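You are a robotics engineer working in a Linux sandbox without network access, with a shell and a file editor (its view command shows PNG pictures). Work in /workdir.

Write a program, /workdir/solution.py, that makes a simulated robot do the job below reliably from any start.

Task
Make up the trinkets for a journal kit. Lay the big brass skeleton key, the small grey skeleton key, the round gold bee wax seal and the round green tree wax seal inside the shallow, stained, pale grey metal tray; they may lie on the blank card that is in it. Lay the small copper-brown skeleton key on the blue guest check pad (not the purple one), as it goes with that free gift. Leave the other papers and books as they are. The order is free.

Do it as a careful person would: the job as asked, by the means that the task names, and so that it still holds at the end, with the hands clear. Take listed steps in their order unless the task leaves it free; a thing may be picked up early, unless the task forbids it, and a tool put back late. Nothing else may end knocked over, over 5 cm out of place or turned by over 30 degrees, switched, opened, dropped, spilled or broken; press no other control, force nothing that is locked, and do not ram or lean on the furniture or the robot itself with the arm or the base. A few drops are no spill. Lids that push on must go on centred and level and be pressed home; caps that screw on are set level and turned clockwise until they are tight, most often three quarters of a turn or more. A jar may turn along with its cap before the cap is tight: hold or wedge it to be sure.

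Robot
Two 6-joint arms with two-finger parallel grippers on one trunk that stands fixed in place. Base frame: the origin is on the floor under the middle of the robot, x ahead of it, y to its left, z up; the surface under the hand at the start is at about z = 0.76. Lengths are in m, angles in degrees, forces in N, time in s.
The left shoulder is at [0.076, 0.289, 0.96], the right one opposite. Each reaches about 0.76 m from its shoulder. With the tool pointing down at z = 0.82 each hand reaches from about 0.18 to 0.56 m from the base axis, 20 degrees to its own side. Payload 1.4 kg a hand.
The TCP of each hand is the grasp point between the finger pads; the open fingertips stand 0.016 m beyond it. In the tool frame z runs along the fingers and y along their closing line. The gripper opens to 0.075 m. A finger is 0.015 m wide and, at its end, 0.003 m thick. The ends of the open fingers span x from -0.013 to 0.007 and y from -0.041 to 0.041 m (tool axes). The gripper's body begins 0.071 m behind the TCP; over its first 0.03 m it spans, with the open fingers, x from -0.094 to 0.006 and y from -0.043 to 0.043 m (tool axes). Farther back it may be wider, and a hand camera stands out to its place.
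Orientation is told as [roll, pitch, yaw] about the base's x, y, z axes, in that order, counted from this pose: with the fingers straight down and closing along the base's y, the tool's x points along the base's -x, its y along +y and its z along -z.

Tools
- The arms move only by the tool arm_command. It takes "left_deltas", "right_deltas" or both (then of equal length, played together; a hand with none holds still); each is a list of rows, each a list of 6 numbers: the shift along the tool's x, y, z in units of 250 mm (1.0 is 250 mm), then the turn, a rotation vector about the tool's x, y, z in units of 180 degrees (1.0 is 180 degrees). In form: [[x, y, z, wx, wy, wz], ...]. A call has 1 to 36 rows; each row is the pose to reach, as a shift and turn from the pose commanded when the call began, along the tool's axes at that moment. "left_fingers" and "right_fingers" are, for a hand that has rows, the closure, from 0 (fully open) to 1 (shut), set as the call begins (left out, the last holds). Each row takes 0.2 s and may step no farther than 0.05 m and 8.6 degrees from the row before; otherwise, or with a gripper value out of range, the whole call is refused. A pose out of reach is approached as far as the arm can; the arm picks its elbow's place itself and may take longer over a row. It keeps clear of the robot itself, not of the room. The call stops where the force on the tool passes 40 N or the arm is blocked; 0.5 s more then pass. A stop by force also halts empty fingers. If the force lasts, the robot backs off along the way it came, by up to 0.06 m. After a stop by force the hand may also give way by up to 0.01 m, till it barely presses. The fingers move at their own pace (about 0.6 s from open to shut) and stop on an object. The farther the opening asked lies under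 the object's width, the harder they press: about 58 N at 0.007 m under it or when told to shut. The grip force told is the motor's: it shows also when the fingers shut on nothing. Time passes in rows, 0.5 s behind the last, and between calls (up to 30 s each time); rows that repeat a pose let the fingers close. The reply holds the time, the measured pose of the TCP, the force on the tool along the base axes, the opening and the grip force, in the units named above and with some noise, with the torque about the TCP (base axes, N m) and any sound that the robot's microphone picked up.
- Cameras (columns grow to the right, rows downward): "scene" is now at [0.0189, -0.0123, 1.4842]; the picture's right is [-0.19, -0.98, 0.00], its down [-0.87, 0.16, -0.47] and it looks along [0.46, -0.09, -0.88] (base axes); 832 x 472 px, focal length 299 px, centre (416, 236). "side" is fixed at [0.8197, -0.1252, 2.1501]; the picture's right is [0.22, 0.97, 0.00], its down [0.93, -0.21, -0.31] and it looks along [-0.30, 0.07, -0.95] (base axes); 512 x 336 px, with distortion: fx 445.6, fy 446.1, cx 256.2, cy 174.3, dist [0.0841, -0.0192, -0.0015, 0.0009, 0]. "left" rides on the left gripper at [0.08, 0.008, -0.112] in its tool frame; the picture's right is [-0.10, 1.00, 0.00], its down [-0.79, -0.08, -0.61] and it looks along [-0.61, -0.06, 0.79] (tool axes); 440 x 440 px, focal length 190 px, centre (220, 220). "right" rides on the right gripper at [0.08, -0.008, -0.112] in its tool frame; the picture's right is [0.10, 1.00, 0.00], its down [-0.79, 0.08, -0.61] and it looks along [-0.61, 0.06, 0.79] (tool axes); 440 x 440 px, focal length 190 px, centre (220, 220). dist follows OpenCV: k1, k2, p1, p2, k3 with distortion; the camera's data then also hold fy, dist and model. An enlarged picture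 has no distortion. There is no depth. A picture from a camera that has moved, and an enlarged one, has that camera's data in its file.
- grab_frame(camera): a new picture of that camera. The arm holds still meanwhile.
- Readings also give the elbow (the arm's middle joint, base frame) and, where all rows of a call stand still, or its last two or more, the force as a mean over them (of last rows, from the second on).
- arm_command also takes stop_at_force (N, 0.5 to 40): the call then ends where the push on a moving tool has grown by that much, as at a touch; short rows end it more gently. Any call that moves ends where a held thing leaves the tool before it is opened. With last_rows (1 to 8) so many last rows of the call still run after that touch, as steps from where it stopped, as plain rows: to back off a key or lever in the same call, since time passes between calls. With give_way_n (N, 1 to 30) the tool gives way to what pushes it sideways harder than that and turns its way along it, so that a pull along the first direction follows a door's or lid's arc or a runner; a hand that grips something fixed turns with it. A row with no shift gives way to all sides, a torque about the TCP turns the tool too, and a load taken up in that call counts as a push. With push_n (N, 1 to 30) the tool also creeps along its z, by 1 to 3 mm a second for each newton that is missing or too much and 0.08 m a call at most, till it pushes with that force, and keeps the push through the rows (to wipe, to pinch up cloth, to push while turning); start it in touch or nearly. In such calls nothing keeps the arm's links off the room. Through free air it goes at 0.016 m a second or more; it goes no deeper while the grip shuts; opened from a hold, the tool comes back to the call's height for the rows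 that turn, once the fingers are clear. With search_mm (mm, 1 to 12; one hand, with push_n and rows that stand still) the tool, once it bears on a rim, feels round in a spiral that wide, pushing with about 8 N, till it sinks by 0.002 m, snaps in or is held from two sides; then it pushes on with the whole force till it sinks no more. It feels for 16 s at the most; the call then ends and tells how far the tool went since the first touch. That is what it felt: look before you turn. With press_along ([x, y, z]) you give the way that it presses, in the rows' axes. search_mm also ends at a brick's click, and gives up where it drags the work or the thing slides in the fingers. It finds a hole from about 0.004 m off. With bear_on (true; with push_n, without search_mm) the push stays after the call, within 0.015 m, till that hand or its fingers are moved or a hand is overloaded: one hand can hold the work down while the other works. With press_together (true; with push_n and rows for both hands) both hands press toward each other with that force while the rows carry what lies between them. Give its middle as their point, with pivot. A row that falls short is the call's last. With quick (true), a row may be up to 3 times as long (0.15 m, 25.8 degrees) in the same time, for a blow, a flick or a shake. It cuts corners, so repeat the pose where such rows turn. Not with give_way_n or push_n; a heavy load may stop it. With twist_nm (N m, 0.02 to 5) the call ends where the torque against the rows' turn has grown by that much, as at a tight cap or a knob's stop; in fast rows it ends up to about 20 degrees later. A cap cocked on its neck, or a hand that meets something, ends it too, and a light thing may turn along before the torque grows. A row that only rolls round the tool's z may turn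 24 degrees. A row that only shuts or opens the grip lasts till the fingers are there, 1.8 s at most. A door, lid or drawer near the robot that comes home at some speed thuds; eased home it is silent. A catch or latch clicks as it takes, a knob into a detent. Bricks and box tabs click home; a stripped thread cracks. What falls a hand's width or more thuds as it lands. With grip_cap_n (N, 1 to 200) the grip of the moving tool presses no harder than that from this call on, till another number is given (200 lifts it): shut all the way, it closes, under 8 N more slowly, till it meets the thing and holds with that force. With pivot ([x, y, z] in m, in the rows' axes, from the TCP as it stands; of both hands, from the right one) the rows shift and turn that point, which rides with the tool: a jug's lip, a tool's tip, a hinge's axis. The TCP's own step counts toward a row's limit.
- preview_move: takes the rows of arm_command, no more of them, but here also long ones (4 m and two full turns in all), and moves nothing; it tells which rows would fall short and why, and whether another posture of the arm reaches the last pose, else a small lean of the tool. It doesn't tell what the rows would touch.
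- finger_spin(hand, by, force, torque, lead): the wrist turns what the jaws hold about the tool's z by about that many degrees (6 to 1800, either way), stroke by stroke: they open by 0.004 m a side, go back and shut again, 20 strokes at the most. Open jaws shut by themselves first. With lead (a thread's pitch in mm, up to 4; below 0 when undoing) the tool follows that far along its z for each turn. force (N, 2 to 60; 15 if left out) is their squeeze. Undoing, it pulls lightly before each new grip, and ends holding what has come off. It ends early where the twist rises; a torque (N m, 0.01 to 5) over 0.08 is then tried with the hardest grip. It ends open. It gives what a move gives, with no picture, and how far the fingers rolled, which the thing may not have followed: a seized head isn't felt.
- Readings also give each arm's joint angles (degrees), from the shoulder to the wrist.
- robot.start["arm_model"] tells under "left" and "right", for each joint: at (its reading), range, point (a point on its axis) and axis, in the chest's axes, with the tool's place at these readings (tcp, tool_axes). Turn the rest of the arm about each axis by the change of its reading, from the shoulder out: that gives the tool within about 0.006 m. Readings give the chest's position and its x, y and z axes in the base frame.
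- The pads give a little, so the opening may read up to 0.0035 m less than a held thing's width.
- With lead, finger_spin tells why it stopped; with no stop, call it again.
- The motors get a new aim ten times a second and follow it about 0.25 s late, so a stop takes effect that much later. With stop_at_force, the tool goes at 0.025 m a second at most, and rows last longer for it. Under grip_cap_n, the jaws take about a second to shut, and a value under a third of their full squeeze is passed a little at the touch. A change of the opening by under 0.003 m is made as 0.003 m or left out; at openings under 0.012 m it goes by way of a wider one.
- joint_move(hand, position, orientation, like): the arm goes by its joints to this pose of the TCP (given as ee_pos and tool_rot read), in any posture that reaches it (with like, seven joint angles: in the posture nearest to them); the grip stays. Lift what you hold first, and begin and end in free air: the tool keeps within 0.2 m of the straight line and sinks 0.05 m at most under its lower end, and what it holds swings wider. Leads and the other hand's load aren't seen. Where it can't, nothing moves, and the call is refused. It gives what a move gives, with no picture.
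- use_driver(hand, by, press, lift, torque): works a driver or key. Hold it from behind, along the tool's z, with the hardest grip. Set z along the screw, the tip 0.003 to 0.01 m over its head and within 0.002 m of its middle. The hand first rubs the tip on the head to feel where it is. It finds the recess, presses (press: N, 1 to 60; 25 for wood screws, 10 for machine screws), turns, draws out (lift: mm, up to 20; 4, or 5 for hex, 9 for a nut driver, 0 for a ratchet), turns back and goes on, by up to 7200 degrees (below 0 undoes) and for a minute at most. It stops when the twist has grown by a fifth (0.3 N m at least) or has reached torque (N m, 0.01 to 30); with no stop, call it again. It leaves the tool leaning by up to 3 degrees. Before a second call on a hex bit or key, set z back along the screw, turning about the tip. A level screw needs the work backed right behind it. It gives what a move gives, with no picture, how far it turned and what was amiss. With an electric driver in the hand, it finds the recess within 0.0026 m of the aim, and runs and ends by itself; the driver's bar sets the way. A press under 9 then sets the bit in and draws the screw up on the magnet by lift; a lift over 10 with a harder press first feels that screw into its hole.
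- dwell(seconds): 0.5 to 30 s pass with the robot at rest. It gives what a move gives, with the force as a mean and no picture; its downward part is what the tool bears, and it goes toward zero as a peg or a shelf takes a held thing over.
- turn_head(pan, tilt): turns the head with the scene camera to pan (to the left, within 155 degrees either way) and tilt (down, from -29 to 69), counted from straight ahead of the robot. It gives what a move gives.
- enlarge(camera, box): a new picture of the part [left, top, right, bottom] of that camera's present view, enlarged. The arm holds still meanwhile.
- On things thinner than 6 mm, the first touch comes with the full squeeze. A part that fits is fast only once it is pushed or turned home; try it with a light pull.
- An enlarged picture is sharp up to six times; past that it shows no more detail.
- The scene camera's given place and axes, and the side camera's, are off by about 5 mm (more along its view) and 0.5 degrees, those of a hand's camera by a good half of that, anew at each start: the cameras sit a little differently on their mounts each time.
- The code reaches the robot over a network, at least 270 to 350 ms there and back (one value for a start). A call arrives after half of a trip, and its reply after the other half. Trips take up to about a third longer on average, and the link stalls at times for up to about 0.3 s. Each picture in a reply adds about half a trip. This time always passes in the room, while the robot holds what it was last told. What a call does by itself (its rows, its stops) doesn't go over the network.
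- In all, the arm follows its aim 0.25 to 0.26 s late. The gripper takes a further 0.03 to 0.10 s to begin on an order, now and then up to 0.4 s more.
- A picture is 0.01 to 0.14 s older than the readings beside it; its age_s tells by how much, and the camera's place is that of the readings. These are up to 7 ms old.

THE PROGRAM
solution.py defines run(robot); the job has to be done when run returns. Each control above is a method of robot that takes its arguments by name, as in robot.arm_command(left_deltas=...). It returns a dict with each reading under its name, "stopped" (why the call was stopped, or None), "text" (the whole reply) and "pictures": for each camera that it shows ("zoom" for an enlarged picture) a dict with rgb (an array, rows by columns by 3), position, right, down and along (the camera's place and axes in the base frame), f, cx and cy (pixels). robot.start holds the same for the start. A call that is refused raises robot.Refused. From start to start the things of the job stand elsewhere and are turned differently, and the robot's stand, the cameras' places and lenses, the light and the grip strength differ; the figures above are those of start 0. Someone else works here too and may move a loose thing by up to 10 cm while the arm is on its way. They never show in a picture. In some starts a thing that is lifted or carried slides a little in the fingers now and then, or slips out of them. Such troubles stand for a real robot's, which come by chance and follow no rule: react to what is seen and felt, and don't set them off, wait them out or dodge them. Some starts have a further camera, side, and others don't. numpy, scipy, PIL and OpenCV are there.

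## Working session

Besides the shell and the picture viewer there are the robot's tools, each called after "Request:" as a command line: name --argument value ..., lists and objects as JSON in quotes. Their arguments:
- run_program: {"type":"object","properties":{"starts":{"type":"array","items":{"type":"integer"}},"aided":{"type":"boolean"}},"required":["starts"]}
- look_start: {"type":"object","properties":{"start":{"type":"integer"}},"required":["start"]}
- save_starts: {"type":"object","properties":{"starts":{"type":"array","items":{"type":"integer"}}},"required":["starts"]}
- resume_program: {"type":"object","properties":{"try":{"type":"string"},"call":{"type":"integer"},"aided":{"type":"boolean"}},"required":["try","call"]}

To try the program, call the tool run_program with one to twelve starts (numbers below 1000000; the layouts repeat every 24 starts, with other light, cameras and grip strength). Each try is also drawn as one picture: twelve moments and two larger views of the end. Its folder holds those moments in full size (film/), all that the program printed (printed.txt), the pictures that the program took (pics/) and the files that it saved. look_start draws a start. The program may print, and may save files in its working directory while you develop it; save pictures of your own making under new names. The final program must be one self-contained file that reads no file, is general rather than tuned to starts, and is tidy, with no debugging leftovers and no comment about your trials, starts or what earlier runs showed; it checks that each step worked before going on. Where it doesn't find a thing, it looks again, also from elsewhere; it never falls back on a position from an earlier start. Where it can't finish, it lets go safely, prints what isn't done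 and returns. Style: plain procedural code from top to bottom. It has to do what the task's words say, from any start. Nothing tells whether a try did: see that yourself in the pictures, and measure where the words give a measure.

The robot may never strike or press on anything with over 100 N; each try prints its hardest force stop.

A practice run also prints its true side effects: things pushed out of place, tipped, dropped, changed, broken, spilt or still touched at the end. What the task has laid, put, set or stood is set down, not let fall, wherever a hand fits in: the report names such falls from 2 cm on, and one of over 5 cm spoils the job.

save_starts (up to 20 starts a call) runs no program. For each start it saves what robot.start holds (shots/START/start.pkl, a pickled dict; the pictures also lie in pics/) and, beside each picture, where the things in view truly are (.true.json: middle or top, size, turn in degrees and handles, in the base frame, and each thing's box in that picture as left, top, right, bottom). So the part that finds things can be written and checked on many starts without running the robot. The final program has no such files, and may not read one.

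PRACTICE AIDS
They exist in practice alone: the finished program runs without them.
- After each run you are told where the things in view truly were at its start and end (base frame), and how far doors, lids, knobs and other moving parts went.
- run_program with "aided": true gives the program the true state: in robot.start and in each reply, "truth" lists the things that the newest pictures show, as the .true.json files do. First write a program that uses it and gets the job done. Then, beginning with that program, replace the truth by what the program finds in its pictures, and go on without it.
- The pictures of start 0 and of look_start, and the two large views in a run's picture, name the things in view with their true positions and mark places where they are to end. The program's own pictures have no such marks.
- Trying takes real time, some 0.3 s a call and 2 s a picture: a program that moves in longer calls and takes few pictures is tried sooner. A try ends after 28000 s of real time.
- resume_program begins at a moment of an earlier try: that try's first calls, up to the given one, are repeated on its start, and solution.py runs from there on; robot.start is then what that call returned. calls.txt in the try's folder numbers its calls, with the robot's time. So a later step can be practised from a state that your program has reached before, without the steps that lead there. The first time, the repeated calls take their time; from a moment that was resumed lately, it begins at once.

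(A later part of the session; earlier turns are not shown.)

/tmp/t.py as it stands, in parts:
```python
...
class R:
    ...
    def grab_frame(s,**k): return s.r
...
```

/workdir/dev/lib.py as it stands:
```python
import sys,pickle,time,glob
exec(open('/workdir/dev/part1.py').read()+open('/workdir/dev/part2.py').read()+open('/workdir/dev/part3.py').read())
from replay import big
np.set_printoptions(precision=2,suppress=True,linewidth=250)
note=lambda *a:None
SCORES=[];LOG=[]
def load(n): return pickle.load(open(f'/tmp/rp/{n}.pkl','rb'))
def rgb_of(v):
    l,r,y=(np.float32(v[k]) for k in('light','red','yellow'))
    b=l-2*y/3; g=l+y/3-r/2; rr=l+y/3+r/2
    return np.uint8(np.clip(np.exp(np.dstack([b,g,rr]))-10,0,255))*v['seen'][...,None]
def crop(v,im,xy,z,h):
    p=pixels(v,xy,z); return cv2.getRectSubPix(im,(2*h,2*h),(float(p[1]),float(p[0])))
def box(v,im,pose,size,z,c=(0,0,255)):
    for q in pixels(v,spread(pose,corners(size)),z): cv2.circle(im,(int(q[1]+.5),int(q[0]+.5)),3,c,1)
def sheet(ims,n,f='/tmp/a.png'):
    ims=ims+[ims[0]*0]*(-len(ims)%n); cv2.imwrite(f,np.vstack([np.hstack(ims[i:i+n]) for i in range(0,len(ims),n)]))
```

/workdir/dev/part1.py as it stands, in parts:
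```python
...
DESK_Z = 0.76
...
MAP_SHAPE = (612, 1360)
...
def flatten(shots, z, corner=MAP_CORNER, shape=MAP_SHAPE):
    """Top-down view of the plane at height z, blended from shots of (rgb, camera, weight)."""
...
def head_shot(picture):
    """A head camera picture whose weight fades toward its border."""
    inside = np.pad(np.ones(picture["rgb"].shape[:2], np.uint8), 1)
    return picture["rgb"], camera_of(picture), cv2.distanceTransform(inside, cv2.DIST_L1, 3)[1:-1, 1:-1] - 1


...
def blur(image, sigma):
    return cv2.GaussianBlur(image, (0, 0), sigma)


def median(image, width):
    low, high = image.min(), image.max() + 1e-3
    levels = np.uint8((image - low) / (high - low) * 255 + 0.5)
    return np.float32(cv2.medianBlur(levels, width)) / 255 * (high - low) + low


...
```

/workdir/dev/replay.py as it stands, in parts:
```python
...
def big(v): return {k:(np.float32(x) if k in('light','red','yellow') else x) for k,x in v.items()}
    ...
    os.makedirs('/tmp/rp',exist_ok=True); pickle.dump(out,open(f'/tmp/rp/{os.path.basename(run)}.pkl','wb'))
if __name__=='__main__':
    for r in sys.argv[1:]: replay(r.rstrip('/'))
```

View /workdir/runs/009_start1/film.png

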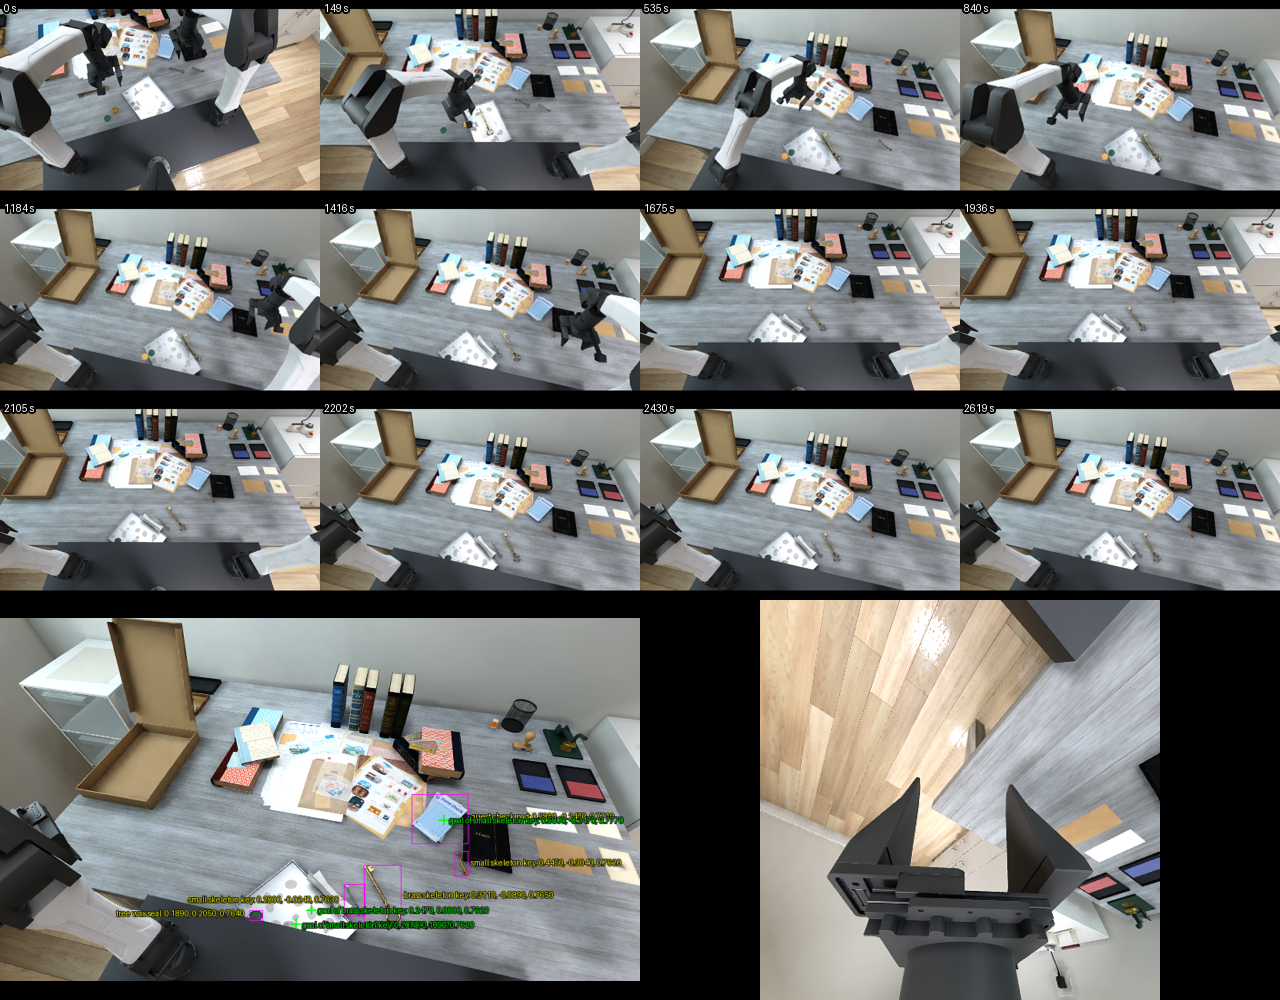

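```bash
cd /workdir; sed -n '111,$p' runs/009_start1/notes.txt | cut -c1-150 | grep -v "look 0" | grep -v "^\[[0-9]*\] goal" | head -120
```

```text
[230]   off [ 0.4 -2.4  0.7] 1.2 0.0031
[232]   down lost 3.3 at [3.6 2.2 0.3] F [0.4 0.  0.9]
[241] survey missing ['tray', 'grey key'] done []
[249] survey missing ['tray', 'grey key'] done []
[271] == brass key 2 [322.5 -82.  214.1]
[275] survey missing ['tray', 'grey key'] done []
[283] survey missing ['tray', 'grey key'] done []
[305] == grey key 2 [0. 0. 0.]
[309] survey missing ['tray', 'grey key'] done []
[317] survey missing ['tray', 'grey key'] done []
[339] == tree seal 1 [253.1 103.7   0. ]
[343] survey missing ['tray', 'grey key'] done []
[351] survey missing ['tray', 'grey key'] done []
[373] == copper key 0 [ 385.9 -358.4   50.6]
[375]  grasp {'yaw': 0.0, 'along': -0.001, 'pitch': 0.0, 'opening': 0.026}
[378]   off 6.1 2.3 h 56.7
[380]   off 1.0 0.6 h 22.1
[381]   down lost 2.9 at [-0.4  0.6 -0.1] F [-0.8  0.6  4.1]
[382]   shut 0.0025 58.5
[384]   lifted 0.0025 [ 387.2 -354.5  796. ]
[385]  spot [17.  -0.5] 177 roll 16 swing -90
[385]  TEST DROP copper key back 0.1 f 0.36
[397] survey missing ['tray', 'grey key'] done []
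[405] survey missing ['tray', 'grey key'] done []
[427] == tree seal 2 [252.9 103.4   0. ]
[431] survey missing ['tray', 'grey key'] done []
[439] survey missing ['tray', 'grey key'] done []
[461] == copper key 1 [ 456.3 -300.5   20.7]
[463]  grasp {'yaw': 0.0, 'along': -0.001, 'pitch': 0.0, 'opening': 0.026}
[466]   off 4.8 1.9 h 54.4
[468]   off 0.6 0.5 h 19.7
[469]   down lost 14.0 at [ 1.2 -1.2 11. ] F [-1.2  1.1  6.9]
[470]   down lost 3.8 at [ 1.2 -1.3 10.8] F [-0.7  0.8  9.3]
[471]   down lost 3.8 at [ 1.3 -1.2 10.6] F [-1.4  0.1 10.8]
[472]   shut 0.0 45.1
[481] survey missing ['tray', 'grey key'] done []
[489] survey missing ['tray', 'grey key'] done []
[511] == copper key 2 [ 456.3 -300.4   20.8]
[513]  grasp {'yaw': 0.0, 'along': -0.001, 'pitch': 0.0, 'opening': 0.026}
[516]   off 6.8 1.9 h 56.2
[518]   off 0.4 0.6 h 23.0
[519]   down lost 13.6 at [ 1.  -0.9 10.6] F [-3.  -0.4  8.5]
[520]   down lost 3.9 at [ 1.  -0.8 10.5] F [-2.1  1.3  8.7]
[521]   down lost 3.7 at [ 1.1 -1.  10.2] F [-5.4  0.5 12. ]
[522]   shut 0.0 45.1
[531] survey missing ['tray', 'grey key'] done []
[539] survey missing ['tray', 'grey key'] done []
[561] == brass key 3 [322.5 -82.1 214.2]
[565] survey missing ['tray', 'grey key'] done []
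[573] survey missing ['tray', 'grey key'] done []
[595] == brass key 4 [322.4 -82.1 214.2]
[597]  grasp {'yaw': 180.0, 'along': -0.003, 'pitch': 8.0, 'opening': 0.022}
[600]   off 2.9 0.6 h 52.7
[602]   off 2.6 0.7 h 20.0
[603]   down lost 3.8 at [ 1.6 -0.1  0.8] F [-1.8 -1.   4.3]
[604]   shut 0.0073 58.8
[606]   lifted 0.0073 [328.8 -75.  795.1]
[607]  spot [ 24. -18.] -154 roll 0 swing 30
[609]   goal not there
[611]   down lost 8.1 at [3.3 3.3 5.1] F [-2.4 -1.8  0.9]
[612]   down lost -1.0 at [3.6 2.6 0.1] F [1.1 1.6 0.2]
[613]   down lost 3.8 at [ 3.4  3.  -0.1] F [ 0.2 -0.5  2.8]
[622] survey missing ['tray', 'bee seal', 'tree seal'] done []
[630] survey missing ['tray', 'bee seal', 'tree seal'] done []
[652] == brass key 5 [324.8 -82.4 214.8]
[656] survey missing ['tray', 'bee seal', 'tree seal'] done []
[664] survey missing ['tray', 'bee seal', 'tree seal'] done []
[686] == bee seal 3 [0. 0. 0.]
[690] survey missing ['tray', 'bee seal', 'tree seal'] done []
[698] survey missing ['tray', 'bee seal', 'tree seal'] done []
[720] == bee seal 4 [0. 0. 0.]
[724] survey missing ['tray', 'bee seal', 'tree seal'] done []
[732] survey missing ['tray', 'bee seal', 'tree seal'] done []
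[754] == bee seal 5 [0. 0. 0.]
[758] survey missing ['tray', 'bee seal', 'tree seal'] done []
[766] survey missing ['tray', 'bee seal', 'tree seal'] done []
[788] == tree seal 3 [0. 0. 0.]
[792] survey missing ['tray', 'bee seal', 'tree seal'] done []
[800] survey missing ['tray', 'bee seal', 'tree seal'] done []
[822] == tree seal 4 [0. 0. 0.]
[826] survey missing ['tray', 'bee seal', 'tree seal'] done []
[834] survey missing ['tray', 'bee seal', 'tree seal'] done []
[856] == tree seal 5 [0. 0. 0.]
[860] survey missing ['tray', 'bee seal', 'tree seal'] done []
[868] survey missing ['tray', 'bee seal', 'tree seal'] done []
[890] == grey key 3 [294.  -17.5 219.1]
[894] survey missing ['tray', 'bee seal', 'tree seal'] done []
[902] survey missing ['tray', 'bee seal', 'tree seal'] done []
[924] == grey key 4 [293.9 -17.5 219.1]
[928] survey missing ['tray', 'bee seal', 'tree seal'] done []
[936] survey missing ['tray', 'bee seal', 'tree seal'] done []
[958] == grey key 5 [293.9 -17.5 219.3]
[962] survey missing ['tray', 'bee seal', 'tree seal'] done []
[970] survey missing ['tray', 'bee seal', 'tree seal'] done []
[992] == copper key 3 [ 456.4 -300.5   20.7]
[994]  grasp {'yaw': 0.0, 'along': -0.001, 'pitch': 0.0, 'opening': 0.026}
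[997]   off 7.6 1.9 h 55.8
[999]   off 0.3 0.7 h 21.0
[1000]   down lost 13.9 at [ 1.9  1.1 10.9] F [ 1.7 -0.1  8.4]
[1001]   down lost 3.8 at [ 1.9  1.1 10.7] F [ 1.4 -0.1 10.1]
[1002]   down lost 3.8 at [ 2.   1.  10.5] F [-2.1  0.2 11.2]
[1003]   shut 0.0 45.6
[1012] survey missing ['tray', 'bee seal', 'tree seal'] done []
[1020] survey missing ['tray', 'bee seal', 'tree seal'] done []
[1042] == copper key 4 [ 456.4 -300.6   20.7]
[1044]  grasp {'yaw': 0.0, 'along': -0.009, 'pitch': 0.0, 'opening': 0.026}
[1047]   off 7.3 1.6 h 56.4
[1049]   off 2.0 0.5 h 23.9
[1050]   STOPPED stopped in row 7 (right hand): the force on the tool changed by as much as was asked; the commanded pose now lies on the row's line, 
[1050]   down lost 15.7 at [-0.7  0.1 12.7] F [0.8 0.7 1.6]
[1051]   down lost 3.3 at [ 1.7 -0.2 12. ] F [ 0.5 -0.3  1.8]
[1052]   down lost 3.8 at [ 1.7  0.2 11.8] F [ 0.5 -0.6  3.5]
[1053]   shut 0.0 45.5
[1062] survey missing ['tray', 'bee seal', 'tree seal'] done []
[1070] survey missing ['tray', 'bee seal', 'tree seal'] done []
[1092] == copper key 5 [ 455.2 -295.1   16. ]
[1094]  grasp {'yaw': 0.0, 'along': -0.001, 'pitch': -8.0, 'opening': 0.026}
[1097]   off 7.5 1.7 h 54.2
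[1099]   off 2.0 0.2 h 25.4
[1100]   down lost 14.1 at [ 2.2  1.8 11.1] F [ 0.5  0.4 10. ]
```

```bash
cd /workdir; for s in 2 3 5; do echo "--- $s"; grep -E "==|DROP|shut|lifted|STOP|not |moved|grasp|SHIFT|missing \['" runs/009_start$s/notes.txt | sed -e "s/'//g" | cut -c1-110 | awk '{if($2=="==")printf "\n"; printf "%s |",$0}' | sed -e 's/  */ /g' -e 's/opening/op/g' -e 's/survey missing/miss/g' -e 's/done \[[^]]*\]//g'; echo; done
```

```text
--- 2

[11] == brass key 0 [476.4 236.8 264.9] |[13] grasp {yaw: 0.0, along: -0.003, pitch: 0.0, op: 0.032} |[24] shut 0.0074 58.0 |[26] lifted 0.0072 [481.5 239.8 796.6] |[27] TEST DROP brass key back 0.03 f 0.51 |
[38] == brass key 1 [410. 130.9 237.3] |[40] grasp {yaw: 180.0, along: -0.019, pitch: 0.0, op: 0.032} |[47] shut 0.0074 58.3 |[49] lifted 0.0074 [415.3 141.4 795.3] |
[63] == bee seal 0 [314.5 257.6 0. ] |[65] grasp {yaw: 345.0, along: 0.0, pitch: 0.0, op: 0.054} |[72] shut 0.0302 58.2 |[74] lifted 0.0302 [317. 258. 796.] |[75] TEST DROP bee seal back 0.1 f 0.28 |
[86] == bee seal 1 [341.9 184.1 0. ] |[88] grasp {yaw: 345.0, along: 0.0, pitch: 0.0, op: 0.054} |[95] shut 0.0301 57.6 |[97] lifted 0.0301 [342.9 184.9 796.3] |
[111] == tree seal 0 [262.7 252.7 0. ] |[113] grasp {yaw: 345.0, along: 0.0, pitch: 0.0, op: 0.054} |[120] shut 0.0319 58.2 |[122] lifted 0.0319 [264.4 253.1 795.8] |[123] TEST DROP tree seal back 0.008 f 0.62 |
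[135] == tree seal 1 [312.9 70.3 0. ] |[137] grasp {yaw: 30.0, along: 0.0, pitch: 0.0, op: 0.054} |[144] shut 0.0047 58.1 |
[153] == tree seal 2 [309.2 66.6 0. ] |[155] grasp {yaw: 30.0, along: 0.0, pitch: 0.0, op: 0.054} |[162] shut 0.0047 57.5 |[171] miss [tree seal]  |[179] miss [tree seal]  |
[190] == grey key 0 [ 420.3 -231.2 106.7] |[192] grasp {yaw: 180.0, along: -0.002, pitch: 0.0, op: 0.027} |[201] shut 0.0034 58.0 |[203] lifted 0.0034 [ 423.5 -232.9 796.1] |[204] TEST DROP grey key back 0.0 f 0.75 |[215] miss [tree seal]  |[223] miss [tree seal]  |
[234] == copper key 0 [ 251.2 -221.9 223.8] |[236] grasp {yaw: 180.0, along: -0.001, pitch: 0.0, op: 0.026} |[243] shut 0.0023 57.4 |[245] lifted 0.0023 [ 255.7 -219.5 797.7] |[246] TEST DROP copper key back 0.03 f 0.72 |[258] miss [tree seal]  |[266] miss [tree seal]  |
[277] == copper key 1 [ 494.9 -217.4 279.6] |[279] grasp {yaw: 180.0, along: -0.001, pitch: 0.0, op: 0.026} |[286] shut 0.0023 58.1 |[288] lifted 0.0023 [ 496.7 -214.6 795.3] |[302] miss [tree seal]  |[310] miss [tree seal]  |
[321] == tree seal 3 [304.1 73.6 0. ] |[323] grasp {yaw: 300.0, along: 0.0, pitch: 8.0, op: 0.054} |[330] shut 0.0302 57.3 |[332] lifted 0.0302 [306. 72.6 796.2] |
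--- 3

[11] == brass key 0 [450.4 306.6 264.3] |[13] grasp {yaw: 180.0, along: -0.003, pitch: 0.0, op: 0.032} |[16] not seen |
[22] == brass key 1 [478.7 394.2 265.8] |[24] grasp {yaw: 180.0, along: -0.003, pitch: 0.0, op: 0.032} |[31] shut 0.0072 52.0 |[33] lifted 0.0072 [476.7 398.6 795.4] |[34] TEST DROP brass key back 0.1 f 0.46 |[35] STOPPED stopped in row 5 (left hand): the held thing left the tool; the commanded pose is now the measu |
[46] == brass key 2 [454.1 349.6 250. ] |[48] grasp {yaw: 180.0, along: -0.003, pitch: 0.0, op: 0.032} |[57] shut 0.0072 52.0 |[59] lifted 0.0072 [457. 351.5 794.5] |
[74] == bee seal 0 [320.4 232.7 0. ] |[76] grasp {yaw: 345.0, along: 0.0, pitch: 0.0, op: 0.054} |[83] shut 0.0317 52.1 |[85] lifted 0.0317 [322.6 233.8 796.1] |[86] TEST DROP bee seal back 0.008 f 0.28 |
[97] == bee seal 1 [331.8 196. 0. ] |[99] grasp {yaw: 0.0, along: 0.0, pitch: 0.0, op: 0.054} |[106] shut 0.0047 51.6 |
[115] == bee seal 2 [327.5 190.9 0. ] |[117] grasp {yaw: 0.0, along: 0.0, pitch: 0.0, op: 0.054} |[125] shut 0.0047 52.2 |[134] miss [bee seal]  |[142] miss [bee seal]  |
[164] == tree seal 0 [394.3 435. 0. ] |[166] grasp {yaw: 15.0, along: 0.0, pitch: 0.0, op: 0.054} |[173] shut 0.0302 51.8 |[175] lifted 0.0302 [398.9 435. 797.1] |[176] TEST DROP tree seal back 0.0 f 0.73 |[186] miss [bee seal, tree seal]  |[194] miss [bee seal]  |
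[216] == tree seal 1 [406.2 189.9 0. ] |[218] grasp {yaw: 345.0, along: 0.0, pitch: 0.0, op: 0.054} |[225] shut 0.0046 51.9 |
[234] == tree seal 2 [398.8 187.9 0. ] |[236] grasp {yaw: 330.0, along: 0.0, pitch: 0.0, op: 0.054} |[244] shut 0.0047 51.9 |
[253] == grey key 0 [ 411.7 -142.7 257.1] |[255] grasp {yaw: 180.0, along: -0.002, pitch: 0.0, op: 0.027} |[262] shut 0.0032 52.1 |[264] lifted 0.0032 [ 415.4 -140.3 794.4] |[265] TEST DROP grey key back 0.03 f 0.54 |
[277] == grey key 1 [376.7 -41. 329.8] |[279] grasp {yaw: 0.0, along: 0.016, pitch: 0.0, op: 0.027} |[286] shut 0.0032 51.3 |[288] lifted 0.0032 [387. -47.9 795.1] |
[302] == copper key 0 [ 265.8 -230.3 38.4] |[304] grasp {yaw: 0.0, along: -0.001, pitch: 0.0, op: 0.026} |[311] shut 0.0025 52.4 |[313] lifted 0.0025 [ 268.4 -232. 797.5] |[314] TEST DROP copper key back 0.1 f 0.53 |[326] miss [copper key]  |[334] miss [copper key]  |
[352] == copper key 1 [ 456.2 -204.2 354.4] |[354] grasp {yaw: 0.0, along: -0.001, pitch: 0.0, op: 0.026} |[357] not seen |[363] miss [copper key]  |[371] miss [copper key]  |
[389] == copper key 2 [ 455.9 -204.1 355. ] |[391] grasp {yaw: 0.0, along: -0.001, pitch: 0.0, op: 0.026} |[394] not seen |[400] miss [copper key]  |[408] miss [copper key]  |
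[426] == bee seal 3 [337.7 235.7 0. ] |[428] grasp {yaw: 30.0, along: 0.0, pitch: 0.0, op: 0.054} |[435] shut 0.0304 52.0 |[437] lifted 0.0304 [338.8 234.2 794.5] |[451] miss [copper key]  |[459] miss [copper key]  |
[477] == tree seal 3 [390.2 190.9 0. ] |[479] grasp {yaw: 330.0, along: 0.0, pitch: 0.0, op: 0.054} |[486] shut 0.0047 52.4 |[495] miss [copper key]  |[503] miss [copper key]  |
[521] == tree seal 4 [384.5 193.9 0. ] |[523] grasp {yaw: 315.0, along: 0.0, pitch: 0.0, op: 0.054} |[530] shut 0.0046 52.0 |[539] miss [tree seal, copper key]  |[547] miss [copper key]  |
[565] == tree seal 5 [383.5 190.2 0. ] |[567] grasp {yaw: 45.0, along: 0.0, pitch: 0.0, op: 0.054} |[580] shut 0.0296 52.2 |[582] lifted 0.0296 [384.8 192.8 796.8] |[596] miss [copper key]  |[604] miss [copper key]  |
[622] == copper key 3 [ 456.1 -204.2 355. ] |[624] grasp {yaw: 0.0, along: -0.001, pitch: 0.0, op: 0.026} |[627] not seen |[633] miss [copper key]  |[641] miss [copper key]  |
[659] == copper key 4 [ 455.9 -204.3 354.7] |[661] grasp {yaw: 0.0, along: -0.001, pitch: -8.0, op: 0.026} |[664] not seen |[670] miss [copper key]  |[678] miss [copper key]  |
[696] == copper key 5 [ 455.8 -204.3 354.5] |[698] grasp {yaw: 0.0, along: -0.001, pitch: -8.0, op: 0.026} |[701] not seen |[707] miss [copper key]  |[715] miss [copper key]  |
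--- 5

[11] == brass key 0 [462.8 199.3 101.1] |[13] grasp {yaw: 180.0, along: -0.003, pitch: 0.0, op: 0.032} |[21] shut 0.0073 59.2 |[23] lifted 0.0072 [466.1 194.4 797.3] |[24] TEST DROP brass key back 0.008 f 0.43 |
[34] == brass key 1 [431.9 89. 112.5] |[36] grasp {yaw: 180.0, along: -0.003, pitch: 0.0, op: 0.032} |[42] STOPPED stopped in row 7 (left hand): the force on the tool changed by as much as was asked; the comman |[46] shut 0.0 41.2 |
[55] == brass key 2 [435.5 90.6 116.6] |[57] grasp {yaw: 180.0, along: -0.003, pitch: 0.0, op: 0.032} |[67] shut 0.0092 59.2 |[69] lifted 0.0092 [433.6 90.3 794.7] |[72] goal not there |
[86] == bee seal 0 [283.8 192.3 0. ] |[88] grasp {yaw: 330.0, along: 0.0, pitch: 0.0, op: 0.054} |[94] STOPPED stopped in row 7 (left hand): the force on the tool changed by as much as was asked; the comman |[96] shut 0.0302 59.2 |[97] lifted 0.0302 [282.3 194.6 789.4] |[98] TEST DROP bee seal back 0.0 f 0.76 |
[110] == bee seal 1 [354.5 61.6 0. ] |[112] grasp {yaw: 30.0, along: 0.0, pitch: 0.0, op: 0.054} |[120] shut 0.0014 59.5 |
[129] == tree seal 0 [383.6 215.7 0. ] |[131] grasp {yaw: 345.0, along: 0.0, pitch: 0.0, op: 0.054} |[139] shut 0.0304 58.6 |[141] lifted 0.0304 [385.8 214.9 795.9] |[142] TEST DROP tree seal back 0.03 f 0.54 |
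[154] == tree seal 1 [394.5 109.9 0. ] |[156] grasp {yaw: 345.0, along: 0.0, pitch: 0.0, op: 0.054} |[162] STOPPED stopped in row 6 (left hand): the force on the tool changed by as much as was asked; the comma |[166] shut 0.0 45.0 |
[175] == tree seal 2 [394.4 111.9 0. ] |[177] grasp {yaw: 225.0, along: 0.0, pitch: -8.0, op: 0.054} |[180] not seen |
[186] == grey key 0 [ 454.5 -264.4 70.4] |[188] grasp {yaw: 0.0, along: -0.002, pitch: 0.0, op: 0.027} |[195] shut 0.0034 59.1 |[197] lifted 0.0034 [ 453.2 -265.6 795.9] |[198] TEST DROP grey key back 0.1 f 0.15 |
[209] == grey key 1 [ 446.2 -243.8 79.4] |[211] grasp {yaw: 180.0, along: -0.002, pitch: 0.0, op: 0.027} |[218] shut 0.0032 59.3 |[220] lifted 0.0032 [ 449.4 -242.8 795.8] |
[235] == copper key 0 [ 310. -251.1 39.5] |[237] grasp {yaw: 0.0, along: -0.001, pitch: 0.0, op: 0.026} |[246] shut 0.0023 58.5 |[248] lifted 0.0023 [ 311.3 -252.3 797.1] |[249] TEST DROP copper key back 0.008 f 0.76 |
[261] == copper key 1 [ 538.5 -246.9 317.9] |[263] grasp {yaw: 0.0, along: -0.001, pitch: -8.0, op: 0.026} |[272] shut 0.0 42.9 |
[281] == copper key 2 [ 538.4 -246.9 317.9] |[283] grasp {yaw: 0.0, along: -0.009, pitch: 0.0, op: 0.026} |[292] shut 0.0 45.4 |
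[302] == brass key 3 [443.2 90.9 121.3] |[304] grasp {yaw: 180.0, along: -0.003, pitch: 0.0, op: 0.032} |[312] shut 0.0092 58.7 |[314] lifted 0.0092 [437.8 91.4 792.6] |[317] goal not there |
[331] == brass key 4 [450.9 87.5 122.4] |[333] grasp {yaw: 180.0, along: -0.003, pitch: 0.0, op: 0.032} |[341] shut 0.0092 58.9 |[343] lifted 0.0092 [446.9 89.1 792.6] |[346] goal not there |[360] miss [brass key]  |
[368] == brass key 5 [453.2 94.2 121.1] |[370] grasp {yaw: 180.0, along: -0.003, pitch: -16.0, op: 0.032} |[378] shut 0.009 58.9 |[380] lifted 0.009 [449.3 93.5 790.3] |[383] goal not there |
[396] == tree seal 3 [393.4 113.3 0. ] |[398] grasp {yaw: 30.0, along: 0.0, pitch: 0.0, op: 0.054} |[404] STOPPED stopped in row 7 (left hand): the force on the tool changed by as much as was asked; the comma |[407] shut 0.0 45.3 |
[416] == tree seal 4 [393.4 113.3 0. ] |[418] grasp {yaw: 75.0, along: 0.0, pitch: 0.0, op: 0.054} |[425] shut 0.0302 58.9 |[427] lifted 0.0302 [393.9 114. 795.9] |
[442] == copper key 3 [ 538.6 -247. 318. ] |[444] grasp {yaw: 0.0, along: -0.016, pitch: 0.0, op: 0.026} |[450] STOPPED stopped in row 4 (right hand): the force on the tool changed by as much as was asked; the comm |[455] shut 0.0 42.6 |
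[464] == copper key 4 [ 538.6 -247. 317.9] |[466] grasp {yaw: 0.0, along: -0.001, pitch: -8.0, op: 0.026} |[472] STOPPED stopped in row 6 (right hand): the force on the tool changed by as much as was asked; the comm |[476] shut 0.0 45.7 |
[485] == copper key 5 [ 538.5 -247. 317.8] |[487] grasp {yaw: 0.0, along: -0.009, pitch: -8.0, op: 0.026} |[493] STOPPED stopped in row 5 (right hand): the force on the tool changed by as much as was asked; the comm |[496] shut 0.0 40.5 |
```

```bash
cd /workdir; cat dev/show.py; sed -n '214,243p' runs/009_start1/calls.txt | cut -c1-110; cd dev; python show.py ../runs/009_start1 214 228 229 238
```

```text
import sys,pickle,numpy as np,cv2
# show.py run idx idx ...  -> /tmp/a.png (idx as in notes: number of calls so far)
L=pickle.load(open(f'/workdir/runs/{sys.argv[1]}/log.pkl','rb'));ims=[]
for i in sys.argv[2:]:
    i=int(i)-1
    while not L[i][2].get('pictures'): i-=1
    im=list(L[i][2]['pictures'].values())[0]['rgb'][...,::-1]
    ims.append(cv2.resize(im,(im.shape[1]*440//im.shape[0],440),interpolation=cv2.INTER_AREA))
cv2.imwrite('/tmp/a.png',np.hstack(ims))
214 352.0 s enlarge
215 352.5 s enlarge
216 361.5 s arm_command
217 361.9 s preview_move
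218 364.8 s arm_command
219 366.1 s arm_command
220 366.4 s grab_frame
221 368.3 s arm_command
222 368.7 s grab_frame
223 371.4 s arm_command
224 372.8 s arm_command
225 374.5 s arm_command
226 375.9 s arm_command
227 376.8 s preview_move
228 378.6 s arm_command
229 379.0 s grab_frame
230 381.0 s arm_command
231 383.2 s arm_command
232 384.4 s arm_command
233 386.1 s arm_command
234 387.3 s arm_command
235 389.8 s arm_command
236 392.4 s arm_command
237 393.8 s turn_head
238 394.1 s grab_frame
239 394.6 s enlarge
240 395.2 s enlarge
241 404.9 s turn_head
242 405.2 s grab_frame
243 405.8 s enlarge
```

```bash
cd /workdir/dev; cat > showmap.py <<'E'
# showmap.py run [x0,x1,y0,y1] idx... : head maps / hand pictures
from lib import *
L=pickle.load(open(f'/workdir/runs/{sys.argv[1]}/log.pkl','rb'));x0,x1,y0,y1=eval(sys.argv[2]);ims=[]
for i in map(int,sys.argv[3:]):
    while not L[i][2].get('pictures'): i-=1
    P=L[i][2]['pictures']
    if 'zoom' in P:
        sh=[]
        while L[i][0]=='enlarge': sh.append(head_shot(L[i][2]['pictures']['zoom']));i-=1
        im=rgb_of(flatten(sh,DESK_Z))[int(800-x1):int(800-x0),int(680-y1):int(680-y0)]
    else: im=list(P.values())[0]['rgb'][...,::-1]
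    ims.append(cv2.resize(im,(im.shape[1]*400//im.shape[0],400),interpolation=cv2.INTER_CUBIC))
cv2.imwrite('/tmp/a.png',np.hstack(ims))
E
python showmap.py 009_start1 [170,450,-220,220] 215 229 240
```

```text
(no output)
```

View /tmp/a.png

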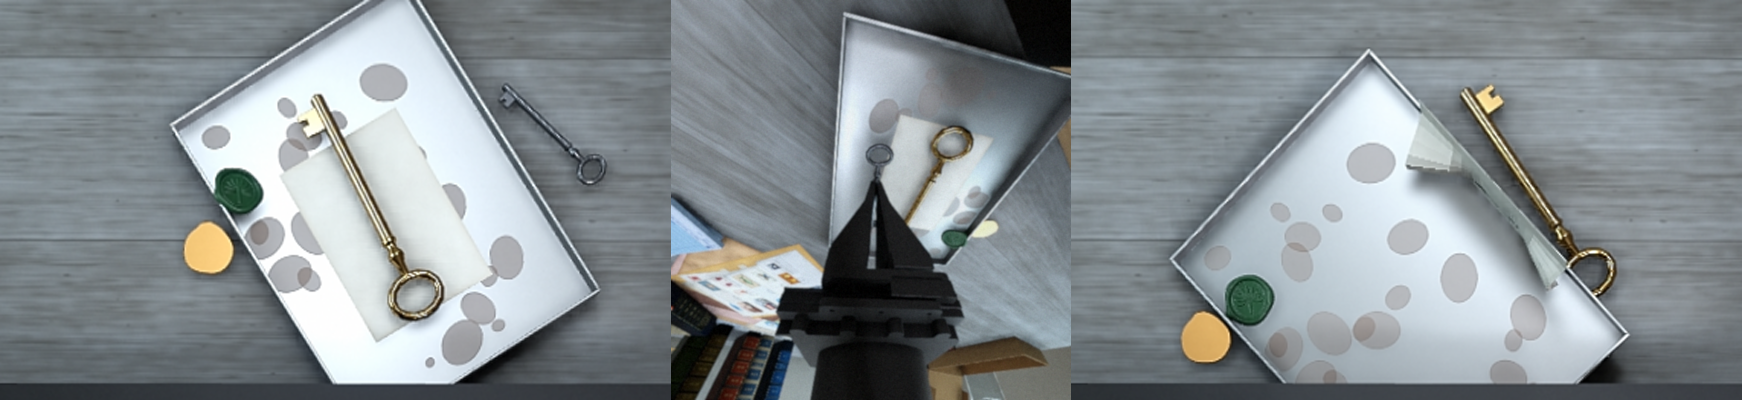

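```bash
cd /workdir/dev; cat > calls.py <<'E'
import sys,pickle,re
L=pickle.load(open(f'/workdir/runs/{sys.argv[1]}/log.pkl','rb'))
for i in range(int(sys.argv[2]),int(sys.argv[3])+1):
    n,k,r=L[i]
    if n!='arm_command': print(i,n);continue
    s='left' if 'left_deltas' in k else 'right'
    snd=[l for l in r['text'].split('\n') if re.search('sound|heard|thud|click',l)]
    print(i,s[0],len(k[s+'_deltas']),k.get(s+'_fingers'),r[s+'_ee_pos'],r[s+'_tool_rot'],r[s+'_force'],r[s+'_finger_gap'],r[s+'_finger_force'],r['stopped'],snd)
E
python calls.py 009_start1 225 236; ls ../runs/009_start1/film | head -20; python calls.py 009_start3 32 38
```

```text
225 r 4 None [0.341, -0.1596, 0.7964] [3.8, 2.7, 48.6] [0.9, -0.3, -2.4] 0.0031 58.8 None []
226 r 3 None [0.349, -0.1556, 0.8103] [3.2, 1.2, 48.9] [0.3, 0.2, -2.8] 0.0031 59.3 None []
227 preview_move
228 r 5 None [0.307, -0.0929, 0.8126] [2.7, 1.8, 39.1] [-4.5, -4.9, 0.4] 0.0031 59.1 None []
229 grab_frame
230 r 3 None [0.3089, -0.0902, 0.8029] [2.7, 2.5, 38.9] [-2.5, -2.5, 0.2] 0.0031 59.3 None []
231 r 7 None [0.3102, -0.0883, 0.7784] [2.7, 1.7, 38.9] [0.4, 0.0, 0.9] 0.0031 59.2 None []
232 r 1 0.76 [0.3105, -0.0861, 0.7847] [2.9, 1.3, 38.3] [-0.6, 0.1, 5.4] 0.0179 0.0 None []
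233 r 4 None [0.3035, -0.0903, 0.8181] [3.1, 3.2, 38.3] [-0.1, -0.7, -0.4] 0.0182 0.1 None []
234 r 2 None [0.3093, -0.0879, 0.8232] [2.6, 2.2, 38.5] [-0.7, -0.2, -2.7] 0.0182 0.0 None []
235 r 8 0.0 [0.3069, -0.3058, 0.9271] [1.2, 3.3, 1.7] [-0.7, 1.1, -2.5] 0.075 0.1 None []
236 r 9 None [0.134, -0.5596, 1.003] [-2.8, 1.4, -58.5] [-1.9, 7.0, -3.4] 0.075 0.0 None []
00_0s.png
01_149s.png
02_535s.png
03_840s.png
04_1184s.png
05_1416s.png
06_1675s.png
07_1936s.png
08_2105s.png
09_2202s.png
10_2430s.png
11_2619s.png
32 l 3 None [0.4883, 0.4106, 0.8139] [-0.7, 1.9, 90.6] [1.0, 0.3, -2.2] 0.0072 51.8 None []
33 preview_move
34 l 7 None [0.4554, 0.318, 0.8197] [-1.8, 0.7, 62.9] [-0.5, 0.3, 0.0] 0.0 40.0 stopped in row 5 (left hand): the held thing left the tool; the commanded pose is now the measured one []
35 l 1 0.7133333333333334 [0.4554, 0.3181, 0.8196] [-1.8, 0.8, 63.0] [0.0, -0.2, -0.4] 0.022 0.0 None []
36 l 1 1.0 [0.4554, 0.318, 0.8196] [-1.8, 0.8, 63.0] [-0.1, 0.9, 0.0] 0.0 40.3 None []
37 l 1 0.7 [0.4554, 0.3179, 0.8196] [-1.8, 0.8, 63.0] [0.6, -0.4, -0.3] 0.022 0.1 None []
38 l 2 None [0.4519, 0.3173, 0.8226] [-0.9, 1.5, 63.0] [-0.5, -0.2, -1.5] 0.022 0.1 None []
```

```bash
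cd /workdir; cat > solution.py <<'E'
def run(robot):
    def show(r): print(r["right_ee_pos"], r["right_force"], r["right_finger_gap"])
    robot.grab_frame(camera="right")
    show(robot.arm_command(right_deltas=[[0.0]*6], right_fingers=0.76))
    robot.grab_frame(camera="right")
    show(robot.arm_command(right_deltas=[[0,0,-0.06*k,0,0,0] for k in (1,2,3,3)]))
    robot.grab_frame(camera="right")
E
```

```text
(no output)
```

Request:
resume_program --try "009_start1" --call 231 --aided true

```text
start 1: the program ran to its end; ended at 388 s after 5 calls; force stops 0; side effects: wax seal bee tipped; dye tray was pushed out of place; tree wax seal was let fall 3 cm into its place; picture: runs/010_start1/film.png
truly, at the start (base frame, m): brass skeleton key middle [0.417, 0.231, 0.765], turned -92.0 degrees; dyeing tray top [0.28, -0.039, 0.762], turned -160.0 degrees; bee wax seal middle [0.276, 0.14, 0.762], turned -98.0 degrees; tree wax seal middle [0.246, 0.184, 0.762], turned -58.0 degrees; small skeleton key middle [0.409, -0.249, 0.763], turned -125.0 degrees; small skeleton key middle [0.374, -0.365, 0.762], turned 50.0 degrees; guest check pad middle [0.58, -0.247, 0.771], turned -126.0 degrees; dyeing tray middle [0.28, -0.039, 0.767], turned -160.0 degrees; blank dyeing card middle [0.28, -0.039, 0.762], turned -157.0 degrees; black album cover middle [0.526, -0.381, 0.771], turned to -0.0 degrees (shut 0.0, open 178.0); black album middle [0.526, -0.384, 0.766], turned 88.0 degrees; top check of the blue pad middle [0.575, -0.244, 0.774], turned to -0.0 degrees (shut 0.0, open 170.0); top check of the purple pad middle [0.583, -0.243, 0.767], turned to -0.0 degrees (shut 0.0, open 170.0); guest check pad middle [0.588, -0.245,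 0.764], turned -115.0 degrees; manila tag card middle [0.574, 0.116, 0.767], turned -80.0 degrees; grey receipt card middle [0.574, 0.063, 0.768], turned -92.0 degrees
truly, at the end (base frame, m): brass skeleton key middle [0.31, -0.051, 0.776], turned -143.0 degrees; dyeing tray top [0.302, -0.049, 0.771], turned -149.0 degrees; bee wax seal middle [0.272, 0.078, 0.762], turned 150.0 degrees; tree wax seal middle [0.318, 0.041, 0.767], turned -93.0 degrees; small skeleton key middle [0.319, -0.091, 0.777], turned -144.0 degrees; guest check pad middle [0.58, -0.247, 0.771], turned -126.0 degrees; dyeing tray middle [0.301, -0.048, 0.776], turned -149.0 degrees; blank dyeing card middle [0.297, -0.054, 0.779], turned -150.0 degrees; sleigh envelope middle [0.554, -0.024, 0.765], turned -113.0 degrees; teddy bear envelope middle [0.593, -0.032, 0.765], turned -113.0 degrees; grey receipt card middle [0.574, 0.063, 0.768], turned -92.0 degrees; top check of the blue pad middle [0.575, -0.244, 0.774], turned to -0.0 degrees (shut 0.0, open 170.0); top check of the purple pad middle [0.583, -0.243, 0.767], turned to -0.0 degrees (shut 0.0, open 170.0); guest check pad middle [0.588, -0.245, 0.764], turned -115.0 degrees; cactus envelope middle [0.628, -0.045, 0.765], turned -114.0 degrees; coffee dyed paper middle [0.64, -0.097, 0.763], turned -90.0 degrees
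truly, parts that move: black album cover turns from 0 (shut) to 178 (open) degrees: -0 at the start, -0 to -0 on the way, -0 at the end; top check of the blue pad turns from 0 (shut) to 170 (open) degrees: -0 at the start, -0 to -0 on the way, -0 at the end; top check of the purple pad turns from 0 (shut) to 170 (open) degrees: -0 at the start, -0 to -0 on the way, -0 at the end; red diamond book cover turns from 0 (shut) to 178 (open) degrees: -0 at the start, -0 to -0 on the way, -0 at the end
[0.3114, -0.0893, 0.7821] [1.0, -1.3, 3.5] 0.0182
[0.3075, -0.0934, 0.8145] [-3.7, -2.8, -1.5] 0.0182
```

```bash
cd /workdir; ls runs/010_start1/pics; python - <<'E'
import cv2,glob,numpy as np
fs=sorted(glob.glob('runs/010_start1/pics/*right.png'))[-3:]
cv2.imwrite('/tmp/a.png',np.hstack([cv2.resize(cv2.imread(f)[110:290,130:310],None,fx=2.6,fy=2.6,interpolation=cv2.INTER_CUBIC) for f in fs]))
E
```

```text
271_right.json
271_right.png
273_right.json
273_right.png
275_right.json
275_right.png
```

View /tmp/a.png

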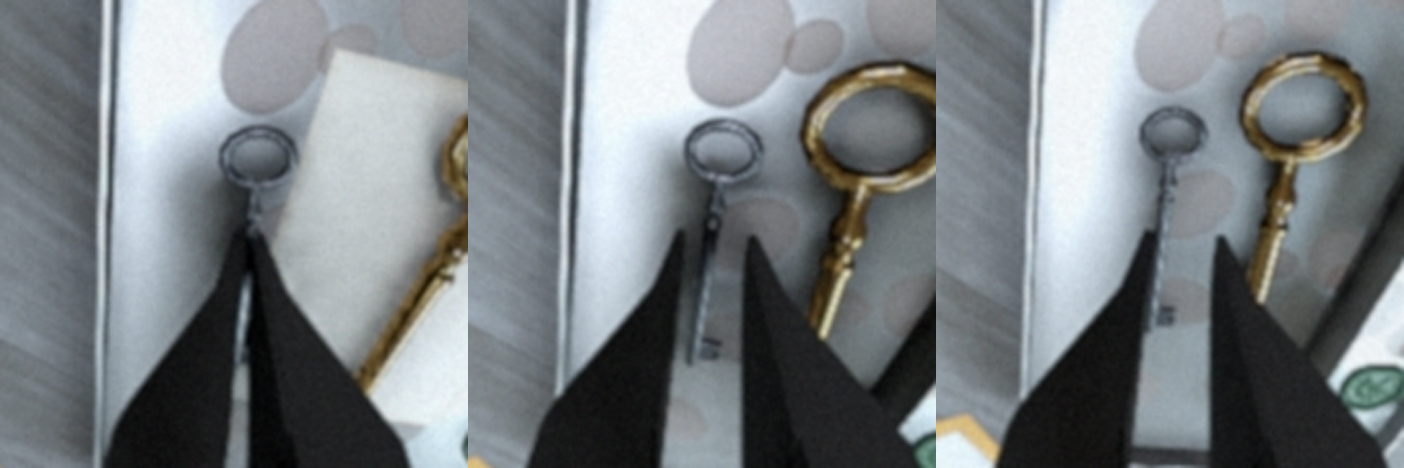

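```bash
cd /workdir/dev; python - <<'E'
import json
for t in json.load(open('/workdir/shots/1/pics/000_scene.true.json')) if isinstance(json.load(open('/workdir/shots/1/pics/000_scene.true.json')),list) else json.load(open('/workdir/shots/1/pics/000_scene.true.json'))['things']:
    print({k:v for k,v in t.items() if k!='box'})
E
cat > t14.py <<'E'
from lib import *
ims=[]
def mp(run,i,c,h=75):
    L=pickle.load(open(f'/workdir/runs/{run}/log.pkl','rb'))
    while L[i][0]!='enlarge': i-=1
    sh=[]
    while L[i][0]=='enlarge': sh.append(head_shot(L[i][2]['pictures']['zoom']));i-=1
    v=flatten(sh,DESK_Z);im=cv2.resize(crop(v,rgb_of(v),np.array(c),DESK_Z,h),(300,300),interpolation=cv2.INTER_CUBIC)
    cv2.putText(im,f"{run[4:]} {i}",(3,14),0,0.5,(0,255,255));ims.append(im)
if __name__=='__main__':
  for a in [('009_start1',397,(.456,-.3)),('009_start3',326,(.456,-.204)),('009_start5',261,(.538,-.247)),('009_start5',34,(.43,.09),100),('009_start5',154,(.394,.11)),
          ('009_start1',103,(.29,.075)),('009_start1',84,(.29,.075)),('009_start3',186,(.40,.19)),('009_start5',110,(.354,.06)),('009_start2',171,(.31,.07))]: mp(*a)
  sheet(ims,5)
E
python t14.py
```

```text
{'name': 'brass skeleton key', 'centre': [0.417, 0.231, 0.765], 'size': [0.163, 0.043, 0.01], 'yaw': -92.0, 'tilt': 0, 'foot_top_z': [0.76, 0.77]}
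{'name': 'dyeing tray', 'top': [0.28, -0.039, 0.762], 'size': [0.236, 0.176], 'yaw': -160.0}
{'name': 'bee wax seal', 'centre': [0.276, 0.14, 0.762], 'size': [0.032, 0.032, 0.004], 'yaw': -98.0, 'tilt': 0, 'foot_top_z': [0.76, 0.764]}
{'name': 'tree wax seal', 'centre': [0.246, 0.184, 0.762], 'size': [0.033, 0.032, 0.004], 'yaw': -58.0, 'tilt': 0, 'foot_top_z': [0.76, 0.764]}
{'name': 'small skeleton key', 'centre': [0.409, -0.249, 0.763], 'size': [0.09, 0.025, 0.006], 'yaw': -125.0, 'tilt': 0, 'foot_top_z': [0.76, 0.766]}
{'name': 'small skeleton key', 'centre': [0.374, -0.365, 0.762], 'size': [0.075, 0.019, 0.006], 'yaw': 50.0, 'tilt': 0, 'foot_top_z': [0.759, 0.765]}
{'name': 'guest check pad', 'centre': [0.58, -0.247, 0.771], 'size': [0.085, 0.17, 0.006], 'yaw': -126.0, 'tilt': 1, 'foot_top_z': [0.766, 0.775]}
{'name': 'dyeing tray', 'centre': [0.28, -0.039, 0.767], 'size': [0.24, 0.18, 0.014], 'yaw': -160.0, 'tilt': 0, 'foot_top_z': [0.76, 0.774]}
{'name': 'blank dyeing card', 'centre': [0.28, -0.039, 0.762], 'size': [0.127, 0.089, 0.0], 'yaw': -157.0, 'tilt': 0, 'foot_top_z': [0.762, 0.762]}
{'name': 'black album cover', 'centre': [0.526, -0.381, 0.771], 'handles': [[0.529, -0.323, 0.771]], 'moves': 'turns', 'axis': [1.0, -0.04, 0.0], 'pivot': [0.524, -0.44, 0.771], 'now': -0.0, 'shut_open': [0.0, 178.0]}
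{'name': 'black album', 'centre': [0.526, -0.384, 0.766], 'size': [0.125, 0.16, 0.012], 'yaw': 88.0, 'tilt': 0, 'foot_top_z': [0.76, 0.772]}
{'name': 'top check of the blue pad', 'centre': [0.575, -0.244, 0.774], 'moves': 'turns', 'axis': [0.59, 0.81, 0.01], 'pivot': [0.64, -0.291, 0.773], 'now': -0.0, 'shut_open': [0.0, 170.0]}
{'name': 'top check of the purple pad', 'centre': [0.583, -0.243, 0.767], 'moves': 'turns', 'axis': [0.43, 0.9, 0.01], 'pivot': [0.655, -0.277, 0.767], 'now': -0.0, 'shut_open': [0.0, 170.0]}
{'name': 'guest check pad', 'centre': [0.588, -0.245, 0.764], 'size': [0.085, 0.17, 0.006], 'yaw': -115.0, 'tilt': 1, 'foot_top_z': [0.76, 0.768]}
{'name': 'manila tag card', 'centre': [0.574, 0.116, 0.767], 'size': [0.048, 0.066, 0.0], 'yaw': -80.0, 'tilt': 1, 'foot_top_z': [0.766, 0.768]}
{'name': 'grey receipt card', 'centre': [0.574, 0.063, 0.768], 'size': [0.038, 0.068, 0.0], 'yaw': -92.0, 'tilt': 1, 'foot_top_z': [0.768, 0.769]}
```

View /tmp/a.png

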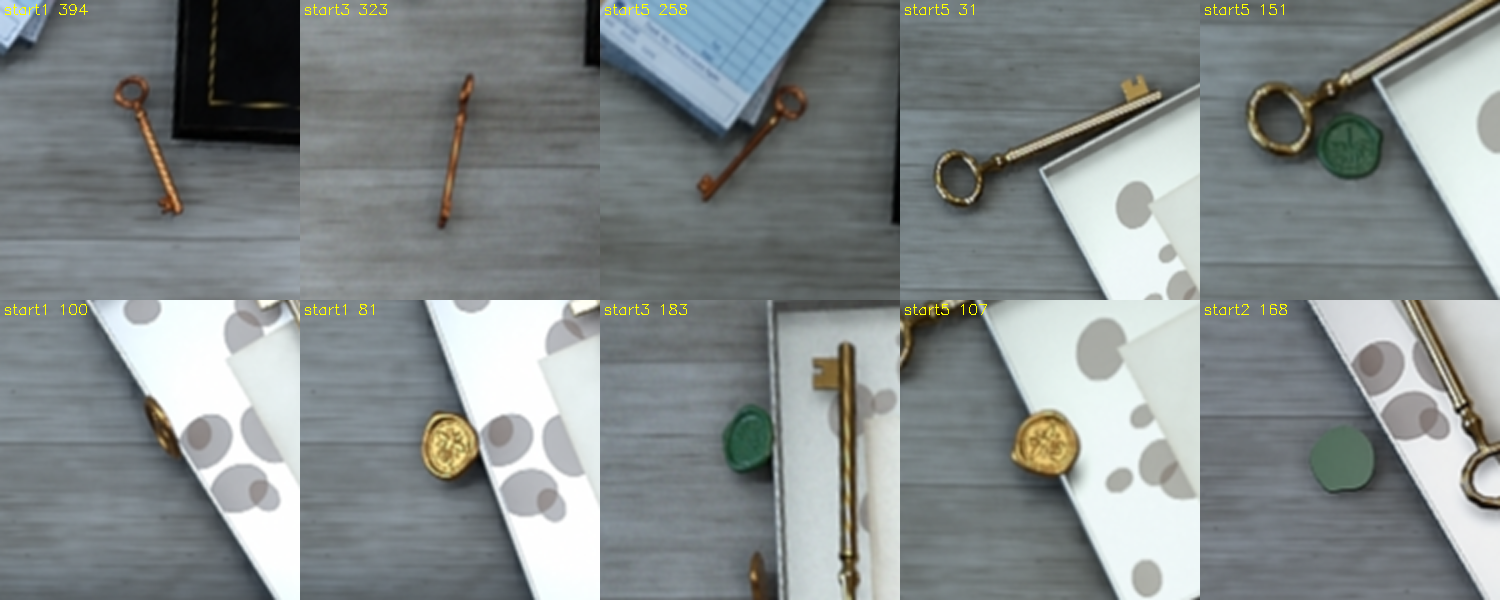

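```bash
cd /workdir/dev; cat > t15.py <<'E'
from lib import *
ims=[]
for f in sorted(glob.glob('/tmp/rp/*.pkl')):
    e=[e for e in pickle.load(open(f,'rb')) if e['fn']=='find_goal'][0];v=big(e['view'])
    odd=np.zeros(MAP_SHAPE,bool)
    front=(slice(300,580),slice(180,1180))
    for c,most in (("light",0.45),("red",0.08),("yellow",0.13)):
        odd|=np.abs(blur(v[c],1.5)-np.median(v[c][front]))>most
    odd=cv2.morphologyEx(np.uint8(odd),cv2.MORPH_OPEN,np.ones((7,7),np.uint8))
    im=rgb_of(v).copy();im[cv2.morphologyEx(odd,cv2.MORPH_GRADIENT,np.ones((3,3),np.uint8))>0]=(0,0,255)
    ims.append(cv2.resize(im[110:,130:1230],None,fx=.48,fy=.48,interpolation=cv2.INTER_AREA))
sheet(ims,3)
E
python t15.py
```

```text
(no output)
```

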